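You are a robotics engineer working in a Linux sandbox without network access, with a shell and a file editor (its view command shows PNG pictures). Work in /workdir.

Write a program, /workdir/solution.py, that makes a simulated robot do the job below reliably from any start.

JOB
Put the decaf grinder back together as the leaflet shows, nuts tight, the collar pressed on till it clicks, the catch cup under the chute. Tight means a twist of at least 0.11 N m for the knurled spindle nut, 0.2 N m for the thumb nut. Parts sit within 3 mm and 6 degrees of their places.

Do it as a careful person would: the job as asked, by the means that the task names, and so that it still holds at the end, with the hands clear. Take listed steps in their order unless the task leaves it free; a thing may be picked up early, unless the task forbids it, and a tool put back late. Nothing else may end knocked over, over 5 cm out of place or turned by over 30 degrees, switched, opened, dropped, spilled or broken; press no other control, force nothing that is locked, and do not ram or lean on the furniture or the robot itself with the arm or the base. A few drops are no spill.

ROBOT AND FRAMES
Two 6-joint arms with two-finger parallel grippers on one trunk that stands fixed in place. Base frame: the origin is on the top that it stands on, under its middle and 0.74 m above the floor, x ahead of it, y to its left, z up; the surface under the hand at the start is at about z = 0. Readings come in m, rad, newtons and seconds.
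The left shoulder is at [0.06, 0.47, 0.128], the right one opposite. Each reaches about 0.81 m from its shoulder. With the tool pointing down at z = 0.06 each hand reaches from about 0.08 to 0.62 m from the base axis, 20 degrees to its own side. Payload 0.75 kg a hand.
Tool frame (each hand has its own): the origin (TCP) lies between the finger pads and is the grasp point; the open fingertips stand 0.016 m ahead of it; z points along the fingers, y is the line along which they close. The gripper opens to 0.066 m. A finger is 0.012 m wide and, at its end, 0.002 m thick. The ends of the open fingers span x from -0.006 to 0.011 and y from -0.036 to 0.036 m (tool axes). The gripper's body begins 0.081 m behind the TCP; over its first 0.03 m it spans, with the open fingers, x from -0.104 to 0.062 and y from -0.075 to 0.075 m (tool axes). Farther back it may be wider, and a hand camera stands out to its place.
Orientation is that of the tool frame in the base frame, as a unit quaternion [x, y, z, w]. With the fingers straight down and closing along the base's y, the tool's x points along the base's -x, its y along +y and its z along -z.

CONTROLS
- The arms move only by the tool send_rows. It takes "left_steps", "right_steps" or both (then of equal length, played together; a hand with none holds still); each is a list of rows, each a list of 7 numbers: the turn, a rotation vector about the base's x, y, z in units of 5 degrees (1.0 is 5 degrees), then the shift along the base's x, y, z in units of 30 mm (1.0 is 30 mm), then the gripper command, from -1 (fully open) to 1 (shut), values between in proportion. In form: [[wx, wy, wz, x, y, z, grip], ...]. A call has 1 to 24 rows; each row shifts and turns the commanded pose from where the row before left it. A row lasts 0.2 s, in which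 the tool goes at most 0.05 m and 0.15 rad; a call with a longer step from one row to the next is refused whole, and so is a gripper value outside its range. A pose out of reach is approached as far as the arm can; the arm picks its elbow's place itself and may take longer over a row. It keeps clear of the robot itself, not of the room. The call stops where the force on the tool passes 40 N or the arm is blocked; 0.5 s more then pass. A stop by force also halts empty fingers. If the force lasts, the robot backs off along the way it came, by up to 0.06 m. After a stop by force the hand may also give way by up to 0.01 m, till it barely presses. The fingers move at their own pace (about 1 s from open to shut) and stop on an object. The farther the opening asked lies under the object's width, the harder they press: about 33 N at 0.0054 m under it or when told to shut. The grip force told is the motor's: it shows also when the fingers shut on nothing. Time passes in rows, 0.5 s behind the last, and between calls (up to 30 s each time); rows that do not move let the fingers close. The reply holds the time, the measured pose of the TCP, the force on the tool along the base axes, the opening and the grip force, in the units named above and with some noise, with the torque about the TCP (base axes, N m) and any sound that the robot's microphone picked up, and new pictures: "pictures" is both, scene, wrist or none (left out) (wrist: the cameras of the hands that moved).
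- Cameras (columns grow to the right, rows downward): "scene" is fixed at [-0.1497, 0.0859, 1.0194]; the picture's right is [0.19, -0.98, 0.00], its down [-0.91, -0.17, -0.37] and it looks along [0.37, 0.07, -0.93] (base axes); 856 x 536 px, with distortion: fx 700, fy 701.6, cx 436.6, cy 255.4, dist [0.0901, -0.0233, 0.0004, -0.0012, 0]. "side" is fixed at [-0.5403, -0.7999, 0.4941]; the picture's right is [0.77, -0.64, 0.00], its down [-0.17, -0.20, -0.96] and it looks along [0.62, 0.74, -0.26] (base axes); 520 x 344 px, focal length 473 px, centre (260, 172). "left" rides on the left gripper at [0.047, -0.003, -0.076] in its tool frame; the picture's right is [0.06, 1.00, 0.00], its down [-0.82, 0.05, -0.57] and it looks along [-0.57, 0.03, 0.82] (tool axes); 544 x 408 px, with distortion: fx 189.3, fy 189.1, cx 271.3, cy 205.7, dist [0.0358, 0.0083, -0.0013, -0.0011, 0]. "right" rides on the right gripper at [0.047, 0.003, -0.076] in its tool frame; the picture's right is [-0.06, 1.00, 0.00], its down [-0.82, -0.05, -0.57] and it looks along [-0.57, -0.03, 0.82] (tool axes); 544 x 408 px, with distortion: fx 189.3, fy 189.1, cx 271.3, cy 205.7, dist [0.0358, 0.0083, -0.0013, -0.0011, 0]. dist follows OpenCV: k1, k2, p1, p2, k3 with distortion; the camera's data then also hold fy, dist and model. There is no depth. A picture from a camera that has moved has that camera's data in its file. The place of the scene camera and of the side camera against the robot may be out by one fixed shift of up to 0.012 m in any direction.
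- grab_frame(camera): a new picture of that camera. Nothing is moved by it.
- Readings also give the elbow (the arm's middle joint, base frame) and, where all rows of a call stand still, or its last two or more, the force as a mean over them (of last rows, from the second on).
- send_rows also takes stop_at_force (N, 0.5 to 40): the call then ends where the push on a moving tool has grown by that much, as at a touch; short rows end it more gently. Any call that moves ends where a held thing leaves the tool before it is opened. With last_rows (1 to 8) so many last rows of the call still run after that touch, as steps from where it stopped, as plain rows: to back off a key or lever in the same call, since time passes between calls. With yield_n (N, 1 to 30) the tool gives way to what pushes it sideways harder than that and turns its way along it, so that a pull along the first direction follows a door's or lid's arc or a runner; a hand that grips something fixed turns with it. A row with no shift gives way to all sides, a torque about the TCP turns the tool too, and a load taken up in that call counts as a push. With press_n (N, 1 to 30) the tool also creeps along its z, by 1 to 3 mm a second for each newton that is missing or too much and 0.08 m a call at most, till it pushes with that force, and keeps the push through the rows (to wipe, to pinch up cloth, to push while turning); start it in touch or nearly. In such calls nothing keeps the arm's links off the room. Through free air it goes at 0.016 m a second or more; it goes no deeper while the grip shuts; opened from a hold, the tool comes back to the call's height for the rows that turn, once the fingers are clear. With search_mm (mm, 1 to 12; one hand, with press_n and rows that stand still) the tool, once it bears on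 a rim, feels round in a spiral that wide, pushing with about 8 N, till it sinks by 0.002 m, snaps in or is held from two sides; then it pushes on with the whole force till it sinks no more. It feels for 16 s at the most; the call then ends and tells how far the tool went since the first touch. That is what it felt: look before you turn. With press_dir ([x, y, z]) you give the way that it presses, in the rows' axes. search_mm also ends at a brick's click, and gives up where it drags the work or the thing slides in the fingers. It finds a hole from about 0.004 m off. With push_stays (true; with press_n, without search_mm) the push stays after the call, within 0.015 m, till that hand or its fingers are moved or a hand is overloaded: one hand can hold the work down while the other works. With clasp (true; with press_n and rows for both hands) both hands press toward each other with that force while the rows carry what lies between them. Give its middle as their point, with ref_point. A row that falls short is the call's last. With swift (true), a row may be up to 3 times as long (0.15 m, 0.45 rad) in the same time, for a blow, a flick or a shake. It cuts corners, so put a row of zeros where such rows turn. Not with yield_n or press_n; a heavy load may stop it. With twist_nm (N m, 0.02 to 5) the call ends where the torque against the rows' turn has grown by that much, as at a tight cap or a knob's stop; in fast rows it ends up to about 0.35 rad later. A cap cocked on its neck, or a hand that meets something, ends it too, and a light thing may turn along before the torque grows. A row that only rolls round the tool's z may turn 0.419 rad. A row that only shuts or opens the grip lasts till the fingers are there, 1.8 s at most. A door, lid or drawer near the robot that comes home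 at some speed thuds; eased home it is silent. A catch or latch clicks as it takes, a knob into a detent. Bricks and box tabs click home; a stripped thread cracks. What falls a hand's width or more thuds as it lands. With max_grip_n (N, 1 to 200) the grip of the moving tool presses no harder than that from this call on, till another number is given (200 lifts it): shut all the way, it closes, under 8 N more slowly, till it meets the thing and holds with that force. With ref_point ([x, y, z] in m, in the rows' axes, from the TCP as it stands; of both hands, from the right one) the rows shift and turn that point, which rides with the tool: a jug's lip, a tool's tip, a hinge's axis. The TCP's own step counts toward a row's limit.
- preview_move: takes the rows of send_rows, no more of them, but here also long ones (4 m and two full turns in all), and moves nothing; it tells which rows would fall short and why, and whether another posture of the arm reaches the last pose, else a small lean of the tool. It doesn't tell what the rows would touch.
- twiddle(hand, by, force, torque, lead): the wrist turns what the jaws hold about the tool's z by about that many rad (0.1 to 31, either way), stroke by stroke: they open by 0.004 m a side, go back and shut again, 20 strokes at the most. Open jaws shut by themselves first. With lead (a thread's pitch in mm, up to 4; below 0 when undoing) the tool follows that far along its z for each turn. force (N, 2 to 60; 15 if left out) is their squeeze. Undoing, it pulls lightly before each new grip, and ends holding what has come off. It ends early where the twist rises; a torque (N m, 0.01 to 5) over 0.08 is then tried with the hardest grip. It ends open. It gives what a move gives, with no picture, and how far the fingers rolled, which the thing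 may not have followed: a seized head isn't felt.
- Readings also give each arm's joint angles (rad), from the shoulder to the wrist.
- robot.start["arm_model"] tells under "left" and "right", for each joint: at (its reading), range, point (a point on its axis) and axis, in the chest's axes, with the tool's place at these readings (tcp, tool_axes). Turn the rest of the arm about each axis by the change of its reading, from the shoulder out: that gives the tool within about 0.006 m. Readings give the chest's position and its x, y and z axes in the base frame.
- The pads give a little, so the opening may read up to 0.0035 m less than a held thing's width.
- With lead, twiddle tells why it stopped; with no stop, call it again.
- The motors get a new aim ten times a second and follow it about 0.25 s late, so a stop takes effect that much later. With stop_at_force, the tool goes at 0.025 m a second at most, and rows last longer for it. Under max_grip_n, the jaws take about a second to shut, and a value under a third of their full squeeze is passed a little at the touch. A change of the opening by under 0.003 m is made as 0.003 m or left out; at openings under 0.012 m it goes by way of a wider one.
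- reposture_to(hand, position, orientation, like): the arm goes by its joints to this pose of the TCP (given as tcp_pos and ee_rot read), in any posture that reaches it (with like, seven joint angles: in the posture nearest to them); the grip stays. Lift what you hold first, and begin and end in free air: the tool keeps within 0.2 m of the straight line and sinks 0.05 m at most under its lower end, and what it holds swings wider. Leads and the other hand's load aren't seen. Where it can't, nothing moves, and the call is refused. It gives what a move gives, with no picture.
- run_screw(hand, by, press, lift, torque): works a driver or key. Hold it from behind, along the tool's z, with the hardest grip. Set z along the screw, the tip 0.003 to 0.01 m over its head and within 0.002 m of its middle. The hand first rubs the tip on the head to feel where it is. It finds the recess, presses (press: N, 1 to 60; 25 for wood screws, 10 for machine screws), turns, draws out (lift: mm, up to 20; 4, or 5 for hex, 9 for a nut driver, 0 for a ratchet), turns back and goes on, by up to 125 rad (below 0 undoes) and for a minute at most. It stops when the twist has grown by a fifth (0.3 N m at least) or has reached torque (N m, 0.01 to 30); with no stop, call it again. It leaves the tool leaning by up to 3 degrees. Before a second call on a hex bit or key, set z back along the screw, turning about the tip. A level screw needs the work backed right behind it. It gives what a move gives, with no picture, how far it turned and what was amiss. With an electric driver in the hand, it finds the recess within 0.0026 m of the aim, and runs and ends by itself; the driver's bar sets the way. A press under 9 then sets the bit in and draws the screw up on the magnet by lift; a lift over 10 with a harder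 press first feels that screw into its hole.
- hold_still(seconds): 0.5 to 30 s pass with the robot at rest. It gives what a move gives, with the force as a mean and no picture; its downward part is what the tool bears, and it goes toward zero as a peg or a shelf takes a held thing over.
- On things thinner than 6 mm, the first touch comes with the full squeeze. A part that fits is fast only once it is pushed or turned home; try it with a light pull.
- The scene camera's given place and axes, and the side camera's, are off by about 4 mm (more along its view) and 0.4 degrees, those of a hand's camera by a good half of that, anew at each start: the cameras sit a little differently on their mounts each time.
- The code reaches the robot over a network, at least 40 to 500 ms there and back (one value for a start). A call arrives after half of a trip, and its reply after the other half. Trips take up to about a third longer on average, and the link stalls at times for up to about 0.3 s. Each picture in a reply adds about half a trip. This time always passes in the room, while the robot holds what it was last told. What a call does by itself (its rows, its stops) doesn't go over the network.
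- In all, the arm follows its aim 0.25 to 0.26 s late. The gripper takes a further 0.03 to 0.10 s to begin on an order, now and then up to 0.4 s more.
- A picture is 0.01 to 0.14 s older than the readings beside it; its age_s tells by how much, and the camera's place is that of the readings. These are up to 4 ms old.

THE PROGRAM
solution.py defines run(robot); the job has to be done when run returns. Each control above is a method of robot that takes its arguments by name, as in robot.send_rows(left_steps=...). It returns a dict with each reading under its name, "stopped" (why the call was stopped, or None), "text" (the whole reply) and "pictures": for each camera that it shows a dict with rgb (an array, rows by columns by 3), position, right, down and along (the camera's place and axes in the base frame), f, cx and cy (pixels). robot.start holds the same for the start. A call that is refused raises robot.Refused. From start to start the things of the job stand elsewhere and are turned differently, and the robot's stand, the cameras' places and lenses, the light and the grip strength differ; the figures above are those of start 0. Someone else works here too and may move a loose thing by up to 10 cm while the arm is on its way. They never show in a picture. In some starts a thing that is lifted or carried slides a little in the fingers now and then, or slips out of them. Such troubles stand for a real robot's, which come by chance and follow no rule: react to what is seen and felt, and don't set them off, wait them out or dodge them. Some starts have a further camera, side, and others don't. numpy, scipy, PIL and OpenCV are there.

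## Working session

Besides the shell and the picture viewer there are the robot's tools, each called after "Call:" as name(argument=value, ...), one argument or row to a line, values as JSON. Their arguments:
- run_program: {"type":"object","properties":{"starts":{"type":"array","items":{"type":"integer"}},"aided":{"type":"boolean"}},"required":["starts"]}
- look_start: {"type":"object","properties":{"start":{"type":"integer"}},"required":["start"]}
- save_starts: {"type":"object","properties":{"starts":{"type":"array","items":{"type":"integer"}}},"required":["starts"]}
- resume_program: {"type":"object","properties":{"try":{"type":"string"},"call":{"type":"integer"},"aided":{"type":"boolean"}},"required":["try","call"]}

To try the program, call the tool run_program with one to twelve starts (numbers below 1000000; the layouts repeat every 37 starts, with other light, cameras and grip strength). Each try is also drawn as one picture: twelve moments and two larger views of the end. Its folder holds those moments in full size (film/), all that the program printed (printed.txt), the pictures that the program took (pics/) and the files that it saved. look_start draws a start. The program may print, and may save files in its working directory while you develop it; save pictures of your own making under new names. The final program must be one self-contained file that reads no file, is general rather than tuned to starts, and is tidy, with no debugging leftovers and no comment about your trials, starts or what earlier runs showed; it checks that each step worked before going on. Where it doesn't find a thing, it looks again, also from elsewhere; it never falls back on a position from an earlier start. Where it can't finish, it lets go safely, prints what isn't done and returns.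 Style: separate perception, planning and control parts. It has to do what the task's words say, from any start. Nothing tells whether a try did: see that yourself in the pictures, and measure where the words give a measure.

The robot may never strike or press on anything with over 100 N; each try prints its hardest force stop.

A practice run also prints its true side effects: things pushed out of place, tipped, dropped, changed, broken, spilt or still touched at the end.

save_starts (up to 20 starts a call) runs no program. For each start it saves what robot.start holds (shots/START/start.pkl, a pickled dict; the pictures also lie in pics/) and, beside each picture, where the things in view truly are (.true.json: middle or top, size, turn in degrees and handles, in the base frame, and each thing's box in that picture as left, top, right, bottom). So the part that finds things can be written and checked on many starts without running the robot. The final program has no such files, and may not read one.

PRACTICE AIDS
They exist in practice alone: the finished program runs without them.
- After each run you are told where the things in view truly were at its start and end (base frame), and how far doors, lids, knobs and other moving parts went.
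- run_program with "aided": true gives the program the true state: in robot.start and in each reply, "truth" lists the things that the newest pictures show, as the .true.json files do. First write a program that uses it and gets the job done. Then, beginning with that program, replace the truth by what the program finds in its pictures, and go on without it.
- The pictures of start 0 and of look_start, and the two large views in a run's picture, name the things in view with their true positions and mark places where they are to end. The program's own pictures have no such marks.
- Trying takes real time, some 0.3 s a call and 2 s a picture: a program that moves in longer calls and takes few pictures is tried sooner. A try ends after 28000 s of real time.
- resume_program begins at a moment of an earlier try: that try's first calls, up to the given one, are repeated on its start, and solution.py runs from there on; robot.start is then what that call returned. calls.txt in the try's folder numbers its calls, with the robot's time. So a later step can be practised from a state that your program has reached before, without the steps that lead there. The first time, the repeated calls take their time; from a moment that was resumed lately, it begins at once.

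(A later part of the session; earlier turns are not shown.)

Call:
run_program(
  starts=[7,10,12,13,15,16,17,27,35,36,9,11],
  aided=true,
)

```text
start 7: the program ran to its end; ended at 1257 s after 927 calls; force stops 0; side effects: none; picture: runs/031_start7/film.png
truly, at the start (base frame, m): grinder motor middle [0.414, 0.125, 0.078], turned 89.0 degrees; brass bearing middle [0.414, 0.447, 0.004], turned -179.0 degrees; sweeper middle [0.264, 0.463, 0.005], turned -148.0 degrees; cone burr middle [0.371, 0.333, 0.01], turned 141.0 degrees; red bush middle [0.058, 0.192, 0.005], turned 15.0 degrees; burr housing middle [0.149, 0.095, 0.017], turned -21.0 degrees; ring burr middle [0.532, -0.049, 0.014], turned -58.0 degrees; bean hopper middle [0.351, -0.266, 0.038], turned 80.0 degrees; knobbed lid middle [0.502, -0.143, 0.014], turned 3.0 degrees; catch cup middle [0.4, -0.152, 0.029], turned -64.0 degrees; knurled spindle nut middle [0.229, 0.559, 0.006], turned 93.0 degrees; thumb nut middle [0.2, 0.01, 0.007], turned 84.0 degrees; thumb nut middle [0.218, -0.085, 0.007], turned -90.0 degrees; grind collar middle [0.302, -0.112, 0.015], turned 1.0 degrees; grinder leaflet middle [0.63, 0.261, 0.133], turned -90.0 degrees; tap handle middle [0.335, -0.48, 0.07], turned 90.0 degrees
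truly, at the end (base frame, m): grinder motor middle [0.413, 0.125, 0.078], turned 89.0 degrees; brass bearing middle [0.382, 0.126, 0.104], turned 133.0 degrees; cone burr middle [0.382, 0.125, 0.127], turned 132.0 degrees; burr housing middle [0.382, 0.126, 0.117], turned -91.0 degrees; ring burr middle [0.382, 0.126, 0.128], turned 92.0 degrees; bean hopper middle [0.382, 0.125, 0.183], turned 163.0 degrees; knobbed lid middle [0.382, 0.125, 0.227], turned 92.0 degrees; catch cup middle [0.469, 0.125, 0.041], turned -122.0 degrees; knurled spindle nut middle [0.382, 0.126, 0.153], turned 167.0 degrees; thumb nut middle [0.381, 0.06, 0.115], turned -141.0 degrees; thumb nut middle [0.383, 0.192, 0.115], turned 62.0 degrees; grind collar middle [0.382, 0.126, 0.141], turned 30.0 degrees; tap handle middle [0.275, -0.48, 0.07], turned 90.0 degrees; tap handle middle [0.335, -0.48, 0.07], turned 90.0 degrees; tap handle middle [0.395, -0.48, 0.07], turned 90.0 degrees; tap lever middle [0.275, -0.54, 0.037], turned -90.0 degrees
Trying again: the brass bearing has slid in the fingers.
fitted 13
calls 927 real 1527s

start 10: the program ran to its end; ended at 861 s after 385 calls; force stops 0; side effects: none; picture: runs/031_start10/film.png
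truly, at the start (base frame, m): grinder motor middle [0.386, 0.152, 0.078], turned 95.0 degrees; brass bearing middle [0.235, 0.521, 0.004], turned -61.0 degrees; sweeper middle [0.235, 0.237, 0.005], turned 87.0 degrees; cone burr middle [0.164, 0.287, 0.01], turned 77.0 degrees; red bush middle [0.222, 0.379, 0.005], turned -157.0 degrees; burr housing middle [0.442, 0.443, 0.017], turned -98.0 degrees; ring burr middle [0.329, -0.054, 0.014], turned -129.0 degrees; bean hopper middle [0.611, -0.004, 0.038], turned -142.0 degrees; knobbed lid middle [0.189, 0.144, 0.014], turned -167.0 degrees; catch cup middle [0.226, -0.18, 0.029], turned -172.0 degrees; knurled spindle nut middle [0.145, 0.222, 0.006], turned 37.0 degrees; thumb nut middle [0.361, 0.351, 0.007], turned -177.0 degrees; thumb nut middle [0.076, -0.033, 0.007], turned 131.0 degrees; grind collar middle [0.436, -0.159, 0.015], turned -157.0 degrees; grinder leaflet middle [0.614, 0.273, 0.133], turned -89.0 degrees; tap handle middle [0.335, -0.43, 0.07], turned 90.0 degrees
truly, at the end (base frame, m): grinder motor middle [0.386, 0.152, 0.078], turned 95.0 degrees; brass bearing middle [0.356, 0.149, 0.104], turned -112.0 degrees; sweeper middle [0.34, 0.125, 0.105], turned -120.0 degrees; cone burr middle [0.164, 0.287, 0.01], turned 77.0 degrees; red bush middle [0.222, 0.379, 0.005], turned -157.0 degrees; burr housing middle [0.442, 0.443, 0.017], turned -98.0 degrees; ring burr middle [0.329, -0.054, 0.014], turned -129.0 degrees; bean hopper middle [0.611, -0.004, 0.038], turned -142.0 degrees; knobbed lid middle [0.189, 0.144, 0.014], turned -167.0 degrees; catch cup middle [0.226, -0.18, 0.029], turned -172.0 degrees; knurled spindle nut middle [0.145, 0.222, 0.006], turned 37.0 degrees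; thumb nut middle [0.361, 0.351, 0.007], turned -177.0 degrees; thumb nut middle [0.076, -0.033, 0.007], turned 131.0 degrees; grind collar middle [0.436, -0.159, 0.015], turned -157.0 degrees; tap handle middle [0.275, -0.43, 0.07], turned 90.0 degrees; tap handle middle [0.335, -0.43, 0.07], turned 90.0 degrees
Trying again: a part has slipped out of the left hand.
Trying again: the sweeper is not to be seen.
Trying again: the sweeper is not to be seen.
Trying again: the sweeper is not to be seen.
Trying again: the sweeper is not to be seen.
Trying again: the sweeper is not to be seen.
Trying again: the sweeper is not to be seen.
Trying again: the sweeper is not to be seen.
Stopped: the sweeper could not be fitted
fitted 1
calls 385 real 679s

start 12: the program ran to its end; ended at 1002 s after 522 calls; force stops 0; side effects: none; picture: runs/031_start12/film.png
truly, at the start (base frame, m): grinder motor middle [0.333, 0.283, 0.078], turned 97.0 degrees; brass bearing middle [0.328, 0.459, 0.004], turned -133.0 degrees; sweeper middle [0.193, 0.408, 0.005], turned 164.0 degrees; cone burr middle [0.324, 0.541, 0.01], turned 134.0 degrees; red bush middle [0.197, 0.193, 0.005], turned -176.0 degrees; burr housing middle [0.195, 0.602, 0.017], turned 19.0 degrees; ring burr middle [0.131, 0.02, 0.014], turned 163.0 degrees; bean hopper middle [0.407, -0.013, 0.038], turned -153.0 degrees; knobbed lid middle [0.124, 0.146, 0.014], turned -142.0 degrees; catch cup middle [0.323, -0.126, 0.029], turned 44.0 degrees; knurled spindle nut middle [0.152, 0.34, 0.006], turned -71.0 degrees; thumb nut middle [0.311, -0.006, 0.007], turned -109.0 degrees; thumb nut middle [0.52, 0.074, 0.007], turned 166.0 degrees; grind collar middle [0.305, 0.093, 0.015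], turned -56.0 degrees; tap handle middle [0.285, -0.33, 0.07], turned 90.0 degrees; tap handle middle [0.345, -0.33, 0.07], turned 90.0 degrees
truly, at the end (base frame, m): grinder motor middle [0.333, 0.283, 0.078], turned 97.0 degrees; brass bearing middle [0.302, 0.278, 0.104], turned 31.0 degrees; sweeper middle [0.193, 0.408, 0.005], turned 164.0 degrees; cone burr middle [0.324, 0.541, 0.01], turned 134.0 degrees; red bush middle [0.197, 0.193, 0.005], turned -176.0 degrees; burr housing middle [0.195, 0.602, 0.017], turned 19.0 degrees; ring burr middle [0.131, 0.02, 0.014], turned 163.0 degrees; bean hopper middle [0.407, -0.013, 0.038], turned -153.0 degrees; knobbed lid middle [0.124, 0.146, 0.014], turned -142.0 degrees; catch cup middle [0.323, -0.126, 0.029], turned 44.0 degrees; knurled spindle nut middle [0.152, 0.34, 0.006], turned -71.0 degrees; thumb nut middle [0.311, -0.006, 0.007], turned -109.0 degrees; thumb nut middle [0.52, 0.074, 0.007], turned 166.0 degrees; grind collar middle [0.305, 0.093, 0.015], turned -56.0 degrees; tap handle middle [0.225, -0.33, 0.07], turned 90.0 degrees; tap handle middle [0.285, -0.33, 0.07], turned 90.0 degrees
Trying again: the brass bearing is not where it was seen.
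Trying again: the brass bearing has slid in the fingers.
Trying again: no hand can get at the sweeper.
Trying again: no hand can get at the sweeper.
Trying again: no hand can get at the sweeper.
Trying again: no hand can get at the sweeper.
Trying again: no hand can get at the sweeper.
Trying again: no hand can get at the sweeper.
Trying again: no hand can get at the sweeper.
Trying again: no hand can get at the sweeper.
Stopped: the sweeper could not be fitted
fitted 1
calls 522 real 835s

start 13: the program ran to its end; ended at 1258 s after 798 calls; force stops 0; side effects: none; picture: runs/031_start13/film.png
truly, at the start (base frame, m): grinder motor middle [0.365, 0.067, 0.078], turned -92.0 degrees; brass bearing middle [0.404, 0.382, 0.004], turned -14.0 degrees; sweeper middle [0.148, 0.155, 0.005], turned -56.0 degrees; cone burr middle [0.442, 0.515, 0.01], turned -64.0 degrees; red bush middle [0.349, 0.406, 0.005], turned -153.0 degrees; burr housing middle [0.41, 0.277, 0.017], turned 156.0 degrees; ring burr middle [0.413, -0.234, 0.014], turned -131.0 degrees; bean hopper middle [0.206, -0.066, 0.038], turned 139.0 degrees; knobbed lid middle [0.451, -0.146, 0.014], turned -23.0 degrees; catch cup middle [0.208, 0.067, 0.029], turned 8.0 degrees; knurled spindle nut middle [0.37, 0.456, 0.006], turned 128.0 degrees; thumb nut middle [0.246, 0.269, 0.007], turned -142.0 degrees; thumb nut middle [0.188, 0.213, 0.007], turned 166.0 degrees; grind collar middle [0.222, -0.173, 0.015], turned 5.0 degrees; grinder leaflet middle [0.615, 0.191, 0.133], turned -90.0 degrees
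truly, at the end (base frame, m): grinder motor middle [0.363, 0.069, 0.078], turned -92.0 degrees; brass bearing middle [0.394, 0.068, 0.104], turned -2.0 degrees; sweeper middle [0.394, 0.068, 0.112], turned -47.0 degrees; cone burr middle [0.394, 0.068, 0.127], turned -115.0 degrees; red bush middle [0.394, 0.069, 0.141], turned 166.0 degrees; burr housing middle [0.393, 0.068, 0.117], turned -92.0 degrees; ring burr middle [0.413, -0.234, 0.014], turned -131.0 degrees; bean hopper middle [0.206, -0.066, 0.038], turned 139.0 degrees; knobbed lid middle [0.451, -0.146, 0.014], turned -23.0 degrees; catch cup middle [0.208, 0.067, 0.029], turned 8.0 degrees; knurled spindle nut middle [0.394, 0.068, 0.153], turned 119.0 degrees; thumb nut middle [0.396, 0.134, 0.115], turned -32.0 degrees; thumb nut middle [0.391, 0.002, 0.116], turned 88.0 degrees; grind collar middle [0.222, -0.173, 0.015], turned 5.0 degrees; tap handle middle [0.275, -0.48, 0.07], turned 90.0 degrees; tap handle middle [0.335, -0.48, 0.07], turned 90.0 degrees
Trying again: the brass bearing is not where it was seen.
Trying again: the brass bearing is not where it was seen.
Stopped: the fingers do not find the thumb nut on its post
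fitted 7
calls 798 real 1612s

start 15: the program ran to its end; ended at 906 s after 639 calls; force stops 0; side effects: none; picture: runs/031_start15/film.png
truly, at the start (base frame, m): grinder motor middle [0.391, 0.074, 0.078], turned 109.0 degrees; brass bearing middle [0.317, 0.424, 0.004], turned 42.0 degrees; sweeper middle [0.357, 0.299, 0.005], turned -45.0 degrees; cone burr middle [0.103, 0.276, 0.01], turned 23.0 degrees; red bush middle [0.192, 0.312, 0.005], turned 72.0 degrees; burr housing middle [0.477, 0.35, 0.017], turned 93.0 degrees; ring burr middle [0.203, 0.115, 0.014], turned -45.0 degrees; bean hopper middle [0.34, -0.11, 0.038], turned -65.0 degrees; knobbed lid middle [0.136, -0.075, 0.014], turned -38.0 degrees; catch cup middle [0.521, -0.185, 0.029], turned 164.0 degrees; knurled spindle nut middle [0.375, 0.439, 0.006], turned 40.0 degrees; thumb nut middle [0.103, 0.116, 0.007], turned -112.0 degrees; thumb nut middle [0.449, -0.158, 0.007], turned -152.0 degrees; grind collar middle [0.227, -0.055, 0.015], turned -2.0 degrees; tap handle middle [0.335, -0.43, 0.07], turned 90.0 degrees; tap handle middle [0.275, -0.43, 0.07], turned 90.0 degrees
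truly, at the end (base frame, m): grinder motor middle [0.387, 0.077, 0.078], turned 106.0 degrees; brass bearing middle [0.357, 0.068, 0.104], turned 0.0 degrees; cone burr middle [0.357, 0.069, 0.127], turned 39.0 degrees; red bush middle [0.357, 0.069, 0.141], turned 57.0 degrees; burr housing middle [0.357, 0.069, 0.117], turned 106.0 degrees; ring burr middle [0.203, 0.115, 0.014], turned -45.0 degrees; bean hopper middle [0.34, -0.11, 0.038], turned -65.0 degrees; knobbed lid middle [0.136, -0.075, 0.014], turned -38.0 degrees; catch cup middle [0.521, -0.185, 0.029], turned 164.0 degrees; knurled spindle nut middle [0.357, 0.069, 0.153], turned 21.0 degrees; thumb nut middle [0.376, 0.005, 0.117], turned 23.0 degrees; thumb nut middle [0.449, -0.158, 0.007], turned -152.0 degrees; grind collar middle [0.227, -0.055, 0.015], turned -2.0 degrees; tap handle middle [0.275, -0.43, 0.07], turned 90.0 degrees; tap handle middle [0.335, -0.43, 0.07], turned 90.0 degrees; tap handle middle [0.395, -0.43, 0.07], turned 90.0 degrees
Stopped: the fingers do not find the thumb nut on its post
fitted 6
calls 639 real 1220s

start 16: the program ran to its end; ended at 1990 s after 1052 calls; force stops 0; side effects: none; picture: runs/031_start16/film.png
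truly, at the start (base frame, m): grinder motor middle [0.202, 0.055, 0.078], turned -88.0 degrees; brass bearing middle [0.314, 0.293, 0.004], turned 11.0 degrees; sweeper middle [0.372, 0.24, 0.005], turned 145.0 degrees; cone burr middle [0.307, 0.232, 0.01], turned -105.0 degrees; red bush middle [0.254, 0.309, 0.005], turned 78.0 degrees; burr housing middle [0.368, 0.098, 0.017], turned 91.0 degrees; ring burr middle [0.475, 0.023, 0.014], turned -16.0 degrees; bean hopper middle [0.636, 0.021, 0.038], turned -139.0 degrees; knobbed lid middle [0.533, -0.117, 0.014], turned -14.0 degrees; catch cup middle [0.325, -0.197, 0.029], turned 2.0 degrees; knurled spindle nut middle [0.262, 0.436, 0.006], turned -151.0 degrees; thumb nut middle [0.434, 0.147, 0.007], turned 109.0 degrees; thumb nut middle [0.201, -0.137, 0.007], turned 18.0 degrees; grind collar middle [0.107, -0.122, 0.015], turned -14.0 degrees; grinder leaflet middle [0.606, 0.305, 0.133], turned -93.0 degrees; tap handle middle [0.275, -0.48, 0.07], turned 90.0 degrees
truly, at the end (base frame, m): grinder motor middle [0.203, 0.056, 0.078], turned -88.0 degrees; brass bearing middle [0.235, 0.057, 0.104], turned -16.0 degrees; sweeper middle [0.234, 0.058, 0.112], turned 105.0 degrees; cone burr middle [0.234, 0.058, 0.127], turned 151.0 degrees; burr housing middle [0.234, 0.058, 0.117], turned 92.0 degrees; ring burr middle [0.233, 0.058, 0.128], turned -45.0 degrees; bean hopper middle [0.234, 0.058, 0.183], turned 178.0 degrees; knobbed lid middle [0.077, -0.092, 0.014], turned -179.0 degrees; catch cup middle [0.325, -0.197, 0.029], turned 2.0 degrees; knurled spindle nut middle [0.234, 0.057, 0.153], turned -178.0 degrees; thumb nut middle [0.232, 0.123, 0.115], turned -130.0 degrees; thumb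 nut middle [0.236, -0.009, 0.115], turned -135.0 degrees; grind collar middle [0.234, 0.058, 0.141], turned 79.0 degrees; tap handle middle [0.275, -0.48, 0.07], turned 90.0 degrees; tap handle middle [0.335, -0.48, 0.07], turned 90.0 degrees; tap handle middle [0.395, -0.48, 0.07], turned 90.0 degrees
Trying again: the thumb nut is not where it was seen.
Trying again: no hand can get at the knobbed lid.
Trying again: no hand can get at the knobbed lid.
Trying again: no hand can get at the knobbed lid.
Trying again: no hand can get at the knobbed lid.
Trying again: no hand can get at the knobbed lid.
Trying again: no hand can get at the knobbed lid.
Trying again: no hand can get at the knobbed lid.
Trying again: no hand can get at the knobbed lid.
Stopped: the knobbed lid could not be fitted
fitted 11
calls 1052 real 2015s

start 17: the program ran to its end; ended at 636 s after 435 calls; force stops 0; side effects: gr spacer is still touched; picture: runs/031_start17/film.png
truly, at the start (base frame, m): grinder motor middle [0.357, 0.177, 0.078], turned 85.0 degrees; brass bearing middle [0.197, 0.091, 0.004], turned 126.0 degrees; sweeper middle [0.189, 0.358, 0.005], turned 5.0 degrees; cone burr middle [0.297, 0.353, 0.01], turned -63.0 degrees; red bush middle [0.224, 0.155, 0.005], turned -118.0 degrees; burr housing middle [0.284, 0.509, 0.017], turned -52.0 degrees; ring burr middle [0.503, -0.24, 0.014], turned -142.0 degrees; bean hopper middle [0.377, -0.005, 0.038], turned -173.0 degrees; knobbed lid middle [0.282, -0.005, 0.014], turned 90.0 degrees; catch cup middle [0.135, 0.152, 0.029], turned 174.0 degrees; knurled spindle nut middle [0.121, 0.304, 0.006], turned 134.0 degrees; thumb nut middle [0.495, -0.061, 0.007], turned -52.0 degrees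; thumb nut middle [0.277, -0.166, 0.007], turned 150.0 degrees; grind collar middle [0.408, -0.094, 0.015], turned -1.0 degrees; grinder leaflet middle [0.603, 0.244, 0.133], turned -90.0 degrees; tap handle middle [0.275, -0.43, 0.07], turned 90.0 degrees
truly, at the end (base frame, m): grinder motor middle [0.357, 0.177, 0.078], turned 85.0 degrees; brass bearing middle [0.326, 0.179, 0.104], turned 92.0 degrees; sweeper middle [0.326, 0.18, 0.112], turned -50.0 degrees; cone burr middle [0.326, 0.18, 0.127], turned -171.0 degrees; red bush middle [0.324, 0.179, 0.185], turned 146.0 degrees; burr housing middle [0.284, 0.509, 0.017], turned -52.0 degrees; ring burr middle [0.503, -0.24, 0.014], turned -142.0 degrees; bean hopper middle [0.377, -0.005, 0.038], turned -173.0 degrees; knobbed lid middle [0.282, -0.005, 0.014], turned 90.0 degrees; catch cup middle [0.189, 0.201, 0.029], turned -172.0 degrees; knurled spindle nut middle [0.121, 0.304, 0.006], turned 134.0 degrees; thumb nut middle [0.495, -0.061, 0.007], turned -52.0 degrees; thumb nut middle [0.277, -0.166, 0.007], turned 150.0 degrees; grind collar middle [0.408, -0.094, 0.015], turned -1.0 degrees; tap handle middle [0.275, -0.43, 0.07], turned 90.0 degrees; tap handle middle [0.335, -0.43, 0.07], turned 90.0 degrees
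Trying again: the fingers did not get hold of the sweeper.
Trying again: a part has slipped out of the left hand.
Trying again: the red bush has slid in the fingers.
Stopped: there is no place to set the red bush down
Stopped: there is no place to set the red bush down
fitted 3
calls 413 real 584s

start 27: the program ran to its end; ended at 1239 s after 858 calls; force stops 0; side effects: gr cup is still touched; picture: runs/031_start27/film.png
truly, at the start (base frame, m): grinder motor middle [0.371, 0.183, 0.078], turned 82.0 degrees; brass bearing middle [0.271, 0.342, 0.004], turned -36.0 degrees; sweeper middle [0.098, 0.314, 0.005], turned -90.0 degrees; cone burr middle [0.179, 0.284, 0.01], turned -8.0 degrees; red bush middle [0.229, 0.143, 0.005], turned 17.0 degrees; burr housing middle [0.451, 0.428, 0.017], turned -93.0 degrees; ring burr middle [0.359, -0.268, 0.014], turned 56.0 degrees; bean hopper middle [0.591, -0.013, 0.038], turned -64.0 degrees; knobbed lid middle [0.254, -0.017, 0.014], turned 136.0 degrees; catch cup middle [0.403, 0.022, 0.029], turned 89.0 degrees; knurled spindle nut middle [0.26, 0.446, 0.006], turned -139.0 degrees; thumb nut middle [0.286, -0.172, 0.007], turned -34.0 degrees; thumb nut middle [0.171, 0.124, 0.007], turned -105.0 degrees; grind collar middle [0.555, -0.117, 0.015], turned -106.0 degrees; tap handle middle [0.335, -0.43, 0.07], turned 90.0 degrees; grinder leaflet middle [0.615, 0.275, 0.133], turned -94.0 degrees
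truly, at the end (base frame, m): grinder motor middle [0.372, 0.183, 0.078], turned 82.0 degrees; brass bearing middle [0.342, 0.187, 0.104], turned -52.0 degrees; sweeper middle [0.342, 0.187, 0.112], turned -52.0 degrees; cone burr middle [0.342, 0.187, 0.127], turned -4.0 degrees; red bush middle [0.342, 0.187, 0.141], turned -19.0 degrees; burr housing middle [0.341, 0.187, 0.117], turned -98.0 degrees; ring burr middle [0.342, 0.186, 0.128], turned 27.0 degrees; bean hopper middle [0.342, 0.187, 0.183], turned -27.0 degrees; knobbed lid middle [0.342, 0.187, 0.227], turned 158.0 degrees; catch cup middle [0.408, 0.271, 0.288], turned -88.0 degrees; knurled spindle nut middle [0.341, 0.187, 0.153], turned -118.0 degrees; thumb nut middle [0.351, 0.253, 0.115], turned 10.0 degrees; thumb nut middle [0.332, 0.122, 0.115], turned 29.0 degrees; grind collar middle [0.341, 0.187, 0.141], turned 67.0 degrees; tap handle middle [0.275, -0.43, 0.07], turned 90.0 degrees; tap handle middle [0.335, -0.43, 0.07], turned 90.0 degrees
Trying again: a part has slipped out of the left hand.
Trying again: the catch cup has slid in the fingers.
Stopped: the left arm finds no free route
Stopped: the left arm finds no free route
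fitted 12
calls 858 real 1465s

start 35: the program ran to its end; ended at 1297 s after 781 calls; force stops 0; side effects: none; picture: runs/031_start35/film.png
truly, at the start (base frame, m): grinder motor middle [0.387, 0.097, 0.078], turned -93.0 degrees; brass bearing middle [0.155, 0.143, 0.004], turned -70.0 degrees; sweeper middle [0.321, 0.459, 0.005], turned -154.0 degrees; cone burr middle [0.253, -0.024, 0.01], turned -98.0 degrees; red bush middle [0.432, 0.239, 0.005], turned 92.0 degrees; burr housing middle [0.281, 0.317, 0.017], turned 172.0 degrees; ring burr middle [0.324, -0.105, 0.014], turned -175.0 degrees; bean hopper middle [0.41, -0.126, 0.038], turned 73.0 degrees; knobbed lid middle [0.139, -0.036, 0.014], turned 1.0 degrees; catch cup middle [0.152, 0.062, 0.029], turned 113.0 degrees; knurled spindle nut middle [0.168, 0.296, 0.006], turned -70.0 degrees; thumb nut middle [0.52, -0.217, 0.007], turned 36.0 degrees; thumb nut middle [0.588, 0.008, 0.007], turned 82.0 degrees; grind collar middle [0.306, -0.233, 0.015], turned 92.0 degrees; grinder leaflet middle [0.603, 0.31, 0.133], turned -89.0 degrees; tap handle middle [0.335, -0.48, 0.07], turned 90.0 degrees
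truly, at the end (base frame, m): grinder motor middle [0.387, 0.098, 0.078], turned -92.0 degrees; brass bearing middle [0.418, 0.098, 0.104], turned -44.0 degrees; sweeper middle [0.418, 0.098, 0.112], turned 133.0 degrees; cone burr middle [0.418, 0.097, 0.127], turned -54.0 degrees; burr housing middle [0.418, 0.098, 0.117], turned 88.0 degrees; ring burr middle [0.324, -0.105, 0.014], turned -175.0 degrees; bean hopper middle [0.41, -0.126, 0.038], turned 73.0 degrees; knobbed lid middle [0.139, -0.036, 0.014], turned 1.0 degrees; catch cup middle [0.152, 0.062, 0.029], turned 113.0 degrees; knurled spindle nut middle [0.418, 0.097, 0.153], turned -8.0 degrees; thumb nut middle [0.416, 0.031, 0.121], turned 14.0 degrees; thumb nut middle [0.42, 0.163, 0.115], turned -79.0 degrees; grind collar middle [0.306, -0.233, 0.015], turned 92.0 degrees; tap handle middle [0.275, -0.48, 0.07], turned 90.0 degrees; tap handle middle [0.335, -0.48, 0.07], turned 90.0 degrees; tap handle middle [0.395, -0.48, 0.07], turned 90.0 degrees
Trying again: the thumb nut is not where it was seen.
Stopped: the fingers do not find the thumb nut on its post
fitted 7
calls 781 real 1439s

start 36: the program ran to its end; ended at 1520 s after 913 calls; force stops 0; side effects: none; picture: runs/031_start36/film.png
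truly, at the start (base frame, m): grinder motor middle [0.39, 0.095, 0.078], turned 85.0 degrees; brass bearing middle [0.368, 0.294, 0.004], turned 81.0 degrees; sweeper middle [0.204, 0.076, 0.005], turned -52.0 degrees; cone burr middle [0.384, 0.359, 0.01], turned 92.0 degrees; red bush middle [0.106, 0.235, 0.005], turned -94.0 degrees; burr housing middle [0.306, 0.525, 0.017], turned 175.0 degrees; ring burr middle [0.23, 0.245, 0.014], turned -42.0 degrees; bean hopper middle [0.454, -0.085, 0.038], turned -13.0 degrees; knobbed lid middle [0.213, -0.257, 0.014], turned 163.0 degrees; catch cup middle [0.573, -0.083, 0.029], turned -25.0 degrees; thumb nut middle [0.334, 0.241, 0.007], turned 23.0 degrees; thumb nut middle [0.398, -0.209, 0.007], turned -140.0 degrees; grind collar middle [0.155, -0.131, 0.015], turned -34.0 degrees; grinder leaflet middle [0.623, 0.257, 0.133], turned -89.0 degrees; tap handle middle [0.335, -0.48, 0.07], turned 90.0 degrees; tap handle middle [0.395, -0.48, 0.07], turned 90.0 degrees
truly, at the end (base frame, m): grinder motor middle [0.388, 0.095, 0.078], turned 85.0 degrees; brass bearing middle [0.358, 0.098, 0.104], turned 58.0 degrees; sweeper middle [0.358, 0.098, 0.112], turned 39.0 degrees; cone burr middle [0.357, 0.098, 0.127], turned 72.0 degrees; burr housing middle [0.358, 0.098, 0.117], turned -95.0 degrees; ring burr middle [0.357, 0.099, 0.128], turned -32.0 degrees; bean hopper middle [0.358, 0.098, 0.183], turned 58.0 degrees; knobbed lid middle [0.358, 0.098, 0.227], turned -142.0 degrees; catch cup middle [0.444, 0.092, 0.041], turned 131.0 degrees; thumb nut middle [0.352, 0.032, 0.115], turned 164.0 degrees; thumb nut middle [0.363, 0.164, 0.115], turned -55.0 degrees; grind collar middle [0.358, 0.098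, 0.141], turned 6.0 degrees; tap handle middle [0.275, -0.48, 0.07], turned 90.0 degrees; tap handle middle [0.335, -0.48, 0.07], turned 90.0 degrees; tap handle middle [0.395, -0.48, 0.07], turned 90.0 degrees; tap lever middle [0.275, -0.54, 0.037], turned -90.0 degrees
Trying again: a part has slipped out of the left hand.
fitted 13
calls 913 real 1786s

start 9: the program ran to its end; ended at 1717 s after 942 calls; force stops 0; side effects: none; picture: runs/031_start9/film.png
truly, at the start (base frame, m): grinder motor middle [0.313, 0.128, 0.078], turned -6.0 degrees; brass bearing middle [0.197, 0.284, 0.004], turned 148.0 degrees; sweeper middle [0.357, 0.486, 0.005], turned -135.0 degrees; cone burr middle [0.228, 0.373, 0.01], turned 159.0 degrees; red bush middle [0.097, 0.148, 0.005], turned -24.0 degrees; burr housing middle [0.39, 0.348, 0.017], turned -94.0 degrees; ring burr middle [0.436, -0.055, 0.014], turned 100.0 degrees; bean hopper middle [0.526, -0.078, 0.038], turned 168.0 degrees; knobbed lid middle [0.105, -0.109, 0.014], turned -148.0 degrees; catch cup middle [0.299, -0.075, 0.029], turned -27.0 degrees; knurled spindle nut middle [0.048, 0.267, 0.006], turned 67.0 degrees; thumb nut middle [0.239, -0.249, 0.007], turned -150.0 degrees; thumb nut middle [0.111, 0.057, 0.007], turned 82.0 degrees; grind collar middle [0.367, -0.222, 0.015], turned 28.0 degrees; tap handle middle [0.345, -0.48, 0.07], turned 90.0 degrees; tap handle middle [0.285, -0.48, 0.07], turned 90.0 degrees
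truly, at the end (base frame, m): grinder motor middle [0.313, 0.129, 0.078], turned -5.0 degrees; brass bearing middle [0.316, 0.159, 0.104], turned 112.0 degrees; sweeper middle [0.315, 0.159, 0.112], turned 129.0 degrees; cone burr middle [0.316, 0.159, 0.127], turned 23.0 degrees; burr housing middle [0.316, 0.16, 0.117], turned 175.0 degrees; ring burr middle [0.316, 0.16, 0.128], turned -162.0 degrees; bean hopper middle [0.316, 0.159, 0.183], turned -63.0 degrees; knobbed lid middle [0.316, 0.16, 0.227], turned -33.0 degrees; catch cup middle [0.307, 0.074, 0.041], turned 179.0 degrees; knurled spindle nut middle [0.316, 0.159, 0.153], turned 129.0 degrees; thumb nut middle [0.381, 0.153, 0.115], turned 147.0 degrees; thumb nut middle [0.25, 0.166, 0.115], turned -11.0 degrees; grind collar middle [0.316, 0.16, 0.141], turned 23.0 degrees; tap handle middle [0.225, -0.48, 0.07], turned 90.0 degrees; tap handle middle [0.285, -0.48, 0.07], turned 90.0 degrees; tap handle middle [0.345, -0.48, 0.07], turned 90.0 degrees
Trying again: the sweeper is not where it was seen.
Trying again: the cone burr has slid in the fingers.
Trying again: no hand can get at the thumb nut.
fitted 13
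calls 942 real 1880s

start 11: the program ran to its end; ended at 1561 s after 907 calls; force stops 0; side effects: gr cup is still touched; picture: runs/031_start11/film.png
truly, at the start (base frame, m): grinder motor middle [0.324, 0.21, 0.078], turned 161.0 degrees; brass bearing middle [0.195, 0.478, 0.004], turned -60.0 degrees; sweeper middle [0.403, 0.362, 0.005], turned 89.0 degrees; cone burr middle [0.163, 0.231, 0.01], turned 113.0 degrees; red bush middle [0.227, 0.379, 0.005], turned -50.0 degrees; burr housing middle [0.34, 0.506, 0.017], turned -114.0 degrees; ring burr middle [0.117, 0.163, 0.014], turned -77.0 degrees; bean hopper middle [0.122, 0.024, 0.038], turned -56.0 degrees; knobbed lid middle [0.467, -0.033, 0.014], turned -112.0 degrees; catch cup middle [0.117, -0.143, 0.029], turned 61.0 degrees; knurled spindle nut middle [0.24, 0.561, 0.006], turned -9.0 degrees; thumb nut middle [0.321, 0.019, 0.007], turned 134.0 degrees; thumb nut middle [0.56, 0.023, 0.007], turned -65.0 degrees; grind collar middle [0.309, -0.127, 0.015], turned -154.0 degrees; tap handle middle [0.285, -0.38, 0.07], turned 90.0 degrees; tap handle middle [0.345, -0.38, 0.07], turned 90.0 degrees
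truly, at the end (base frame, m): grinder motor middle [0.327, 0.209, 0.078], turned 160.0 degrees; brass bearing middle [0.317, 0.179, 0.104], turned -111.0 degrees; burr housing middle [0.316, 0.18, 0.117], turned 160.0 degrees; ring burr middle [0.317, 0.179, 0.128], turned -52.0 degrees; bean hopper middle [0.316, 0.18, 0.183], turned -48.0 degrees; knobbed lid middle [0.316, 0.18, 0.227], turned 107.0 degrees; catch cup middle [0.353, 0.285, 0.322], turned 58.0 degrees; knurled spindle nut middle [0.317, 0.18, 0.153], turned -35.0 degrees; thumb nut middle [0.379, 0.157, 0.115], turned -168.0 degrees; thumb nut middle [0.255, 0.202, 0.115], turned 113.0 degrees; grind collar middle [0.316, 0.18, 0.141], turned 110.0 degrees; tap handle middle [0.225, -0.38, 0.07], turned 90.0 degrees; tap handle middle [0.285, -0.38, 0.07], turned 90.0 degrees; tap handle middle [0.345, -0.38, 0.07], turned 90.0 degrees; tap lever middle [0.225, -0.44, 0.037], turned -90.0 degrees; tap lever middle [0.285, -0.44, 0.037], turned -90.0 degrees
Trying again: the bean hopper has slid in the fingers.
Trying again: the catch cup has slid in the fingers.
Stopped: the left arm finds no free route
Stopped: the left arm finds no free route
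fitted 12
calls 907 real 2017s
```

```bash
cd /workdir && for s in 10 12 17; do echo "=== $s"; cut -c1-260 runs/031_start$s/log.txt | head -60; done
```

```text
=== 10
== brass bearing call 4 real 4s
  43 stock bear 0.65/5 burr 0.65/4 hous 0.61/4 burr 0.59/4 cup 0.55/4 bush 0.54/4 nut 0.51/5 swee 0.48/5 coll 0.44/5 lid 0.42/3 nut 0.39/3 hopp 0.37/1 nut 0.33/5 13 of 13
  47 plan left cost 1.2 yaw 0.26 tilt 0.0 lift 0.0 None at [238.51 520.94   0.  ] [[0.235, 0.521, 0.004]]
  57 load q 0.66 0.76 px 0.8 [ 15. -54.   0.   0.  -0.  -1.] 0.0199  
  57 motor q 0.91 share 0.58 moved [-1.2 -0.1 -0.1 -0. ]
  59 load q 0.65 0.78 px 0.8 [ 15. -54.  -0.   0.  -0.  -0.] 0.0199  
  59 motor q 0.93 share 0.57 moved [ 1.7 -0.2  0.1 -0.2]
  64 lower False foot 155.3 goal 100.0 F [ 4.9 -5.3 14.2]
  67 load q 0.42 0.95 px 1.7 [-67. 237.  -1.  -1.  -0.  -2.] 0.0199  
  67 motor q 0.97 share 0.58 moved [-0.3 -0.1  0.   0.1]
  86 lower True foot 101.5 goal 100.0 F [ 0.   0.4 13.2]
  90 motor q 0.97 share 0.58 moved [ 0.2 -0.  -0.3 -0.1]
  90 fitted [0.8 1.2 3. ] q 0.74 TRUE [0.356, 0.148] local [-1.4 30.2] z [0.1, 0.108] tilt 0 yaw -112.0 (age 0)
== sweeper call 90 real 164s
  94 plan left cost 1.6 yaw -0.05 tilt 0.2 lift 0.0 None at [ 239.23  238.35 1521.63] [[0.235, 0.237, 0.005]]
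   call 103 {'stopped in row 12 (left hand)': 'the held thing left the tool; the commanded pose is now the measured one'} stopped in row 12 (left hand): the held thing left the tool; the commanded pose is now the measured one
## Trying again: a part has slipped out of the left hand.
   SLIP [{'name': 'sweeper', 'centre': [0.34, 0.125, 0.105], 'size': [0.035, 0.034, 0.009], 'yaw': -120.0, 'tilt': 180, 'foot_top_z': [0.1, 0.109], 'call': 105}]
  144 stock burr 0.66/4 burr 0.61/4 cup 0.57/3 hous 0.57/4 bush 0.54/4 hopp 0.51/2 nut 0.50/5 lid 0.42/3 coll 0.41/5 nut 0.40/5 nut 0.39/4 11 of 12
   TIPPED {'name': 'sweeper', 'centre': [0.34, 0.125, 0.105], 'size': [0.035, 0.034, 0.009], 'yaw': -120.0, 'tilt': 180, 'foot_top_z': [0.1, 0.109], 'call': 144}
## Trying again: the sweeper is not to be seen.
  184 stock burr 0.64/4 hous 0.60/4 cup 0.59/4 burr 0.56/4 bush 0.52/4 nut 0.48/5 lid 0.45/3 coll 0.42/4 hopp 0.38/2 nut 0.35/5 nut 0.32/3 11 of 12
   TIPPED {'name': 'sweeper', 'centre': [0.34, 0.125, 0.105], 'size': [0.035, 0.034, 0.009], 'yaw': -120.0, 'tilt': 180, 'foot_top_z': [0.1, 0.109], 'call': 184}
## Trying again: the sweeper is not to be seen.
  224 stock burr 0.65/5 burr 0.60/4 cup 0.58/4 bush 0.58/4 hous 0.56/4 hopp 0.53/4 nut 0.49/5 nut 0.44/5 lid 0.43/5 coll 0.41/5 nut 0.38/4 11 of 12
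   TIPPED {'name': 'sweeper', 'centre': [0.34, 0.125, 0.105], 'size': [0.035, 0.034, 0.009], 'yaw': -120.0, 'tilt': 180, 'foot_top_z': [0.1, 0.109], 'call': 224}
## Trying again: the sweeper is not to be seen.
  264 stock burr 0.64/5 hous 0.61/4 burr 0.57/4 cup 0.54/4 bush 0.54/4 nut 0.49/5 coll 0.45/5 hopp 0.44/2 lid 0.43/5 nut 0.38/5 nut 0.37/7 11 of 12
   TIPPED {'name': 'sweeper', 'centre': [0.34, 0.125, 0.105], 'size': [0.035, 0.034, 0.009], 'yaw': -120.0, 'tilt': 180, 'foot_top_z': [0.1, 0.109], 'call': 264}
## Trying again: the sweeper is not to be seen.
  304 stock burr 0.63/5 hous 0.59/4 cup 0.58/6 burr 0.55/6 bush 0.51/6 nut 0.49/5 coll 0.45/5 lid 0.44/5 hopp 0.43/2 nut 0.36/5 nut 0.36/7 11 of 12
   TIPPED {'name': 'sweeper', 'centre': [0.34, 0.125, 0.105], 'size': [0.035, 0.034, 0.009], 'yaw': -120.0, 'tilt': 180, 'foot_top_z': [0.1, 0.109], 'call': 304}
## Trying again: the sweeper is not to be seen.
  344 stock burr 0.65/5 burr 0.60/6 cup 0.57/4 hous 0.54/6 hopp 0.54/4 bush 0.52/4 nut 0.49/7 nut 0.44/5 lid 0.43/5 coll 0.41/5 nut 0.40/6 11 of 12
   TIPPED {'name': 'sweeper', 'centre': [0.34, 0.125, 0.105], 'size': [0.035, 0.034, 0.009], 'yaw': -120.0, 'tilt': 180, 'foot_top_z': [0.1, 0.109], 'call': 344}
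## Trying again: the sweeper is not to be seen.
  384 stock burr 0.64/5 cup 0.59/6 hous 0.58/6 burr 0.56/6 bush 0.49/4 nut 0.48/5 lid 0.47/5 coll 0.44/5 hopp 0.40/2 nut 0.38/7 nut 0.35/5 11 of 12
   TIPPED {'name': 'sweeper', 'centre': [0.34, 0.125, 0.105], 'size': [0.035, 0.034, 0.009], 'yaw': -120.0, 'tilt': 180, 'foot_top_z': [0.1, 0.109], 'call': 384}
## Trying again: the sweeper is not to be seen.
## Stopped: the sweeper could not be fitted
## fitted 1
## calls 385 real 679s
=== 12
== brass bearing call 4 real 3s
  43 stock burr 0.70/5 burr 0.61/4 nut 0.57/4 hopp 0.55/5 swee 0.54/5 nut 0.52/6 cup 0.50/4 bear 0.49/4 bush 0.46/5 lid 0.45/4 hous 0.43/6 coll 0.43/3 nut 0.43/2 13 of 13
  47 sight q 0.02 [330. 462.   0.] [[0.379, 0.463, 0.004]]
## Trying again: the brass bearing is not where it was seen.
  86 stock burr 0.71/5 burr 0.62/4 swee 0.56/6 cup 0.55/6 nut 0.55/4 hopp 0.54/6 nut 0.54/6 lid 0.47/4 nut 0.46/4 coll 0.46/5 bear 0.45/6 bush 0.43/6 hous 0.30/8 13 of 13
  90 plan left cost 1.2 yaw 0.26 tilt 0.0 lift 0.0 None at [383.69 465.     0.  ] [[0.379, 0.463, 0.004]]
  101 load q 0.88 0.89 px 1.9 [  6. -19.   0.  -1.  -0.  -1.] 0.0199  
  101 motor q 0.93 share 0.59 moved [-0.4 -0.3  0.  -0. ]
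  103 load q 0.86 0.83 px 1.8 [  9. -29.   0.  -1.  -0.  -1.] 0.0199  
  103 motor q 0.96 share 0.58 moved [-0.7  0.2  0.  -0. ]
  116 lower False foot 152.2 goal 100.0 F [-1.6 -0.7 12.5]
  119 load q 0.36 0.43 px 2.9 [-81. 298.  -0.  -0.  -0.  -1.] 0.0199  TRUE [0.303, 0.278] local [-1.3 30.4] z [0.156, 0.178] tilt 32 yaw -177.0 (age 0)
  119 motor q 0.95 share 0.58 moved [-0.1  0.   0.2 -0. ]
  127 lower False foot 150.3 goal 100.0 F [ 2.3  0.3 21. ]
  137 lower False foot 150.3 goal 100.0 F [ 3.7 -1.8 18.9]
  140 load q 0.28 1.00 px 3.6 [-142.  528.   -0.   -3.   -1.   -0.] 0.0199 SLID TRUE [0.303, 0.277] local [-2.3 30.5] z [0.157, 0.179] tilt 32 yaw -177.0 (age 0)
## Trying again: the brass bearing has slid in the fingers.
  143 load q 0.27 0.38 px 3.5 [ 21. -76.   0.  -3.  -1.   2.] 0.0199  TRUE [0.373, 0.455] local [165.8 -60.7] z [0.025, 0.033] tilt 0 yaw 82.0 (age 0)
  164 plan left cost 1.2 yaw 0.26 tilt 0.0 lift 0.0 None at [  380.46   461.02 -2618.56] [[0.375, 0.458, 0.004]]
  174 load q 0.67 0.79 px 1.2 [ 7. 31.  0.  1. -0.  1.] 0.0203  
  174 motor q 0.90 share 0.58 moved [-0.4  0.3  0.  -0.1]
  176 load q 0.80 0.92 px 1.2 [ 7. 33.  0.  1. -0.  1.] 0.0203  
  176 motor q 0.96 share 0.57 moved [-0.  -0.5 -0.1 -0.2]
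  190 lower True foot 101.0 goal 100.0 F [ 2.1  1.  17.1]
  194 motor q 1.00 share 0.60 moved [-0.6 -0.2 -0.1 -0.4]
  194 fitted [1.4 2.2 3.8] q 0.73 TRUE [0.302, 0.278] local [-1.2 31.4] z [0.1, 0.108] tilt 0 yaw 31.0 (age 0)
== sweeper call 194 real 309s
   preview:  short: row 12 (row 12: the arm would meet the robot's body; short by 0.049 m and 0.0 rad; no clear 
   preview:  short: row 12 (row 12: the arm would meet the robot's body; short by 0.021 m and 0.0 rad; no clear 
   preview:  short: row 12 (row 12: the arm would meet the robot's body; short by 0.049 m and 0.0 rad; no clear 
   preview:  short: row 12 (row 12: the arm would meet the robot's body; short by 0.046 m and 0.0 rad; no clear 
   preview:  short: row 12 (row 12: the arm would meet the robot's body; short by 0.021 m and 0.0 rad; no clear 
   preview:  short: row 12 (row 12: the arm would meet the robot's body; short by 0.046 m and 0.0 rad; no clear 
## Trying again: no hand can get at the sweeper.
  239 stock burr 0.69/5 burr 0.63/4 hous 0.57/6 swee 0.54/6 hopp 0.54/6 cup 0.52/5 nut 0.49/6 nut 0.47/4 coll 0.45/5 bush 0.43/6 lid 0.42/6 nut 0.33/2 12 of 12
   preview:  short: row 11, 12 (row 11: the arm would meet the robot's body; short by 0.023 m and 0.157 rad; no 
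   preview:  short: row 11, 12 (row 11: the arm would meet the robot's body; short by 0.023 m and 0.157 rad; no 
   preview:  short: row 11, 12 (row 11: the arm would meet the robot's body; short by 0.015 m and 0.0 rad; no cl
   preview:  short: row 12 (row 12: the arm would meet the robot's body; short by 0.019 m and 0.0 rad; no clear 
   preview:  short: row 11, 12 (row 11: the arm would meet the robot's body; short by 0.015 m and 0.0 rad; no cl
   preview:  short: row 12 (row 12: the arm would meet the robot's body; short by 0.019 m and 0.0 rad; no clear 
## Trying again: no hand can get at the sweeper.
  285 stock burr 0.70/5 burr 0.62/5 cup 0.58/6 swee 0.55/6 hopp 0.53/5 nut 0.52/6 nut 0.52/5 coll 0.44/5 nut 0.44/4 lid 0.44/6 bush 0.41/6 hous 0.28/9 12 of 12
   preview:  short: row 11, 12 (row 11: the arm would meet the robot's body; short by 0.024 m and 0.157 rad; no 
   preview:  short: row 12 (row 12: the arm would meet the robot's body; short by 0.02 m and 0.0 rad; no clear p
   preview:  short: row 11, 12 (row 11: the arm would meet the robot's body; short by 0.024 m and 0.157 rad; no 
   preview:  short: row 11, 12 (row 11: the arm would meet the robot's body; short by 0.016 m and 0.0 rad; no cl
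   preview:  short: row 12 (row 12: the arm would meet the robot's body; short by 0.02 m and 0.0 rad; no clear p
   preview:  short: row 11, 12 (row 11: the arm would meet the robot's body; short by 0.016 m and 0.0 rad; no cl
## Trying again: no hand can get at the sweeper.
  331 stock burr 0.68/5 burr 0.64/5 hopp 0.56/6 swee 0.56/6 nut 0.55/5 bush 0.52/6 nut 0.52/6 cup 0.51/7 hous 0.49/6 lid 0.46/6 coll 0.44/5 nut 0.42/4 12 of 12
   preview:  short: row 11, 12 (row 11: the arm would meet the robot's body; short by 0.022 m and 0.157 rad; no 
   preview:  short: row 11, 12 (row 11: the arm would meet the robot's body; short by 0.022 m and 0.157 rad; no 
   preview:  short: row 12 (row 12: the arm would meet the robot's body; short by 0.019 m and 0.0 rad; no clear 
   preview:  short: row 11, 12 (row 11: the arm would meet the robot's body; short by 0.015 m and 0.0 rad; no cl
   preview:  short: row 12 (row 12: the arm would meet the robot's body; short by 0.019 m and 0.0 rad; no clear 
   preview:  short: row 11, 12 (row 11: the arm would meet the robot's body; short by 0.015 m and 0.0 rad; no cl
## Trying again: no hand can get at the sweeper.
  377 stock burr 0.69/5 burr 0.64/5 hopp 0.58/6 swee 0.56/6 cup 0.51/7 bush 0.51/6 hous 0.51/6 nut 0.51/6 nut 0.50/5 lid 0.46/6 coll 0.45/5 nut 0.32/4 12 of 12
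   preview:  short: row 11, 12 (row 11: the arm would meet the robot's body; short by 0.023 m and 0.157 rad; no 
=== 17
== brass bearing call 4 real 4s
  43 stock burr 0.63/3 burr 0.61/4 hous 0.60/4 hopp 0.56/5 bush 0.54/4 cup 0.53/4 swee 0.52/4 nut 0.48/1 nut 0.48/5 nut 0.47/5 lid 0.41/4 coll 0.38/4 bear 0.38/3 13 of 13
  47 plan left cost 2.0 yaw -0.26 tilt 0.0 lift 0.0 None at [200.26  89.41   0.  ] [[0.197, 0.091, 0.004]]
  57 load q 0.83 0.83 px 1.0 [-20. -76.   0.  -1.  -0.   2.] 0.0202  
  57 motor q 0.94 share 0.63 moved [-1.4  0.  -0.1 -0.3]
  59 load q 0.83 0.88 px 1.0 [-20. -77.   0.  -1.  -0.   2.] 0.0202  
  59 motor q 0.91 share 0.60 moved [ 0.1 -0.1  0.  -0.1]
  75 lower True foot 100.2 goal 100.0 F [ 1.5 -3.  17.4]
  79 motor q 0.93 share 0.57 moved [ 0.3 -0.1 -0.1  0.1]
  79 fitted [1.8 1.3 3.4] q 0.71 TRUE [0.326, 0.18] local [ 0.3 31.1] z [0.1, 0.108] tilt 0 yaw 92.0 (age 0)
== sweeper call 79 real 146s
  82 plan left cost 0.9 yaw 0.08 tilt 0.0 lift 0.0 None at [192.69 356.66  79.16] [[0.189, 0.358, 0.005]]
   call 94 {'left hand out of reach, approached as far as the arm can': "row 2 (row 2: the arm would meet the robot's body; short by 0.003 m and 0.0 rad)"} None
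   call 96 {'left hand out of reach, approached as far as the arm can': "row 1 (row 1: the arm would meet the robot's body; short by 0.009 m and 0.0 rad)"} None
  104 close_on failed
   call 107 {'left hand out of reach, approached as far as the arm can': "row 2 (row 2: the arm would meet the robot's body; short by 0.005 m and 0.017 rad)"} None
   call 108 {'left hand out of reach, approached as far as the arm can': "row 1 (row 1: the arm would meet the robot's body; short by 0.004 m and 0.017 rad)"} None
   call 109 {'left hand out of reach, approached as far as the arm can': "row 1 (row 1: the arm would meet the robot's body; short by 0.004 m and 0.017 rad)"} None
   call 110 {'left hand out of reach, approached as far as the arm can': "row 1 (row 1: the arm would meet the robot's body; short by 0.004 m and 0.017 rad)"} None
   call 111 {'left hand out of reach, approached as far as the arm can': "row 1 (row 1: the arm would meet the robot's body; short by 0.004 m and 0.017 rad)"} None
   call 112 {'left hand out of reach, approached as far as the arm can': "row 1 (row 1: the arm would meet the robot's body; short by 0.004 m and 0.017 rad)"} None
   call 113 {'left hand out of reach, approached as far as the arm can': "row 1 (row 1: the arm would meet the robot's body; short by 0.004 m and 0.017 rad)"} None
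   call 114 {'left hand out of reach, approached as far as the arm can': "row 1 (row 1: the arm would meet the robot's body; short by 0.004 m and 0.017 rad)"} None
   call 115 {'left hand out of reach, approached as far as the arm can': "row 1 (row 1: the arm would meet the robot's body; short by 0.004 m and 0.017 rad)"} None
   call 116 {'left hand out of reach, approached as far as the arm can': "row 1 (row 1: the arm would meet the robot's body; short by 0.004 m and 0.017 rad)"} None
   call 117 {'left hand out of reach, approached as far as the arm can': "row 1 (row 1: the arm would meet the robot's body; short by 0.004 m and 0.017 rad)"} None
  119 close_on failed
   call 123 {'left hand out of reach, approached as far as the arm can': "row 2 (row 2: the arm would meet the robot's body; short by 0.005 m and 0.017 rad)"} None
   call 124 {'left hand out of reach, approached as far as the arm can': "row 1 (row 1: the arm would meet the robot's body; short by 0.008 m and 0.035 rad)"} None
   call 125 {'left hand out of reach, approached as far as the arm can': "row 1 (row 1: the arm would meet the robot's body; short by 0.005 m and 0.0 rad)"} None
   call 126 {'left hand out of reach, approached as far as the arm can': "row 1 (row 1: the arm would meet the robot's body; short by 0.004 m and 0.0 rad)"} None
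   call 127 {'left hand out of reach, approached as far as the arm can': "row 1 (row 1: the arm would meet the robot's body; short by 0.004 m and 0.0 rad)"} None
   call 128 {'left hand out of reach, approached as far as the arm can': "row 1 (row 1: the arm would meet the robot's body; short by 0.005 m and 0.0 rad)"} None
   call 129 {'left hand out of reach, approached as far as the arm can': "row 1 (row 1: the arm would meet the robot's body; short by 0.004 m and 0.0 rad)"} None
   call 130 {'left hand out of reach, approached as far as the arm can': "row 1 (row 1: the arm would meet the robot's body; short by 0.005 m and 0.0 rad)"} None
   call 131 {'left hand out of reach, approached as far as the arm can': "row 1 (row 1: the arm would meet the robot's body; short by 0.004 m and 0.0 rad)"} None
   call 132 {'left hand out of reach, approached as far as the arm can': "row 1 (row 1: the arm would meet the robot's body; short by 0.004 m and 0.0 rad)"} None
   call 133 {'left hand out of reach, approached as far as the arm can': "row 1 (row 1: the arm would meet the robot's body; short by 0.005 m and 0.0 rad)"} None
  135 close_on failed
## Trying again: the fingers did not get hold of the sweeper.
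  175 stock hous 0.62/4 burr 0.61/3 burr 0.59/4 hopp 0.57/3 nut 0.49/3 swee 0.49/4 bush 0.48/4 cup 0.47/5 nut 0.47/3 nut 0.46/4 lid 0.43/4 coll 0.39/4 12 of 12
   preview:  short: row 12 (row 12: the arm would meet the robot's body; short by 0.02 m and 0.0 rad; no clear p
   preview:  short: row 12 (row 12: the arm would meet the robot's body; short by 0.021 m and 0.0 rad; no clear 
   preview:  short: row 12 (row 12: the arm would meet the robot's body; short by 0.03 m and 0.0 rad; no clear p
   preview:  short: row 12 (row 12: the arm would meet the robot's body; short by 0.027 m and 0.0 rad; no clear 
  183 plan left cost 1.5 yaw 0.08 tilt -0.2 lift 0.0 None at [192.85 356.13  81.29] [[0.189, 0.358, 0.005]]
  195 load q 0.75 0.79 px 0.9 [ 1. 74.  5. -0. -0.  1.] 0.0329  
  195 motor q 0.92 share 0.68 moved [-2.1 -0.2  0.1 -0.2]
  197 load q 0.75 0.75 px 1.0 [ -2. -26.   4.   0.  -0.   2.] 0.0329  
  197 motor q 0.92 share 0.66 moved [ 0.3 -0.  -0.3 -0. ]
  214 lower True foot 108.8 goal 108.0 F [ 6.1 -6.9 16.2]
  218 motor q 0.88 share 0.66 moved [ 0.7 -0.1 -0.   0.3]
  218 fitted [0.8 0.4 1. ] q 0.71 TRUE [0.326, 0.18] local [ 0.3 31.1] z [0.108, 0.117] tilt 0 yaw -50.0 (age 0)
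== cone burr call 218 real 303s
  222 plan left cost 1.3 yaw 1.05 tilt 0.0 lift 0.0 None at [301.08 350.54   0.  ] [[0.297, 0.353, 0.01]]
   call 231 {'stopped in row 6 (left hand)': 'the held thing left the tool; the commanded pose is now the measured one'} stopped in row 6 (left hand): the held thing left the tool; the commanded pose is now the measured one
## Trying again: a part has slipped out of the left hand.
   SLIP [{'name': 'cone burr', 'centre': [0.293, 0.355, 0.01], 'size': [0.035, 0.033, 0.02], 'yaw': -62.0, 'tilt': 0, 'foot_top_z': [0.0, 0.02], 'call': 233}]
  272 stock burr 0.63/3 burr 0.63/3 nut 0.59/4 hous 0.59/4 hopp 0.57/3 cup 0.51/5 nut 0.50/4 lid 0.41/4 bush 0.41/4 nut 0.40/1 coll 0.36/4 11 of 11
  276 plan left cost 1.2 yaw 1.05 tilt 0.0 lift 0.0 None at [297.53 352.82  -0.  ] [[0.293, 0.355, 0.01]]
```

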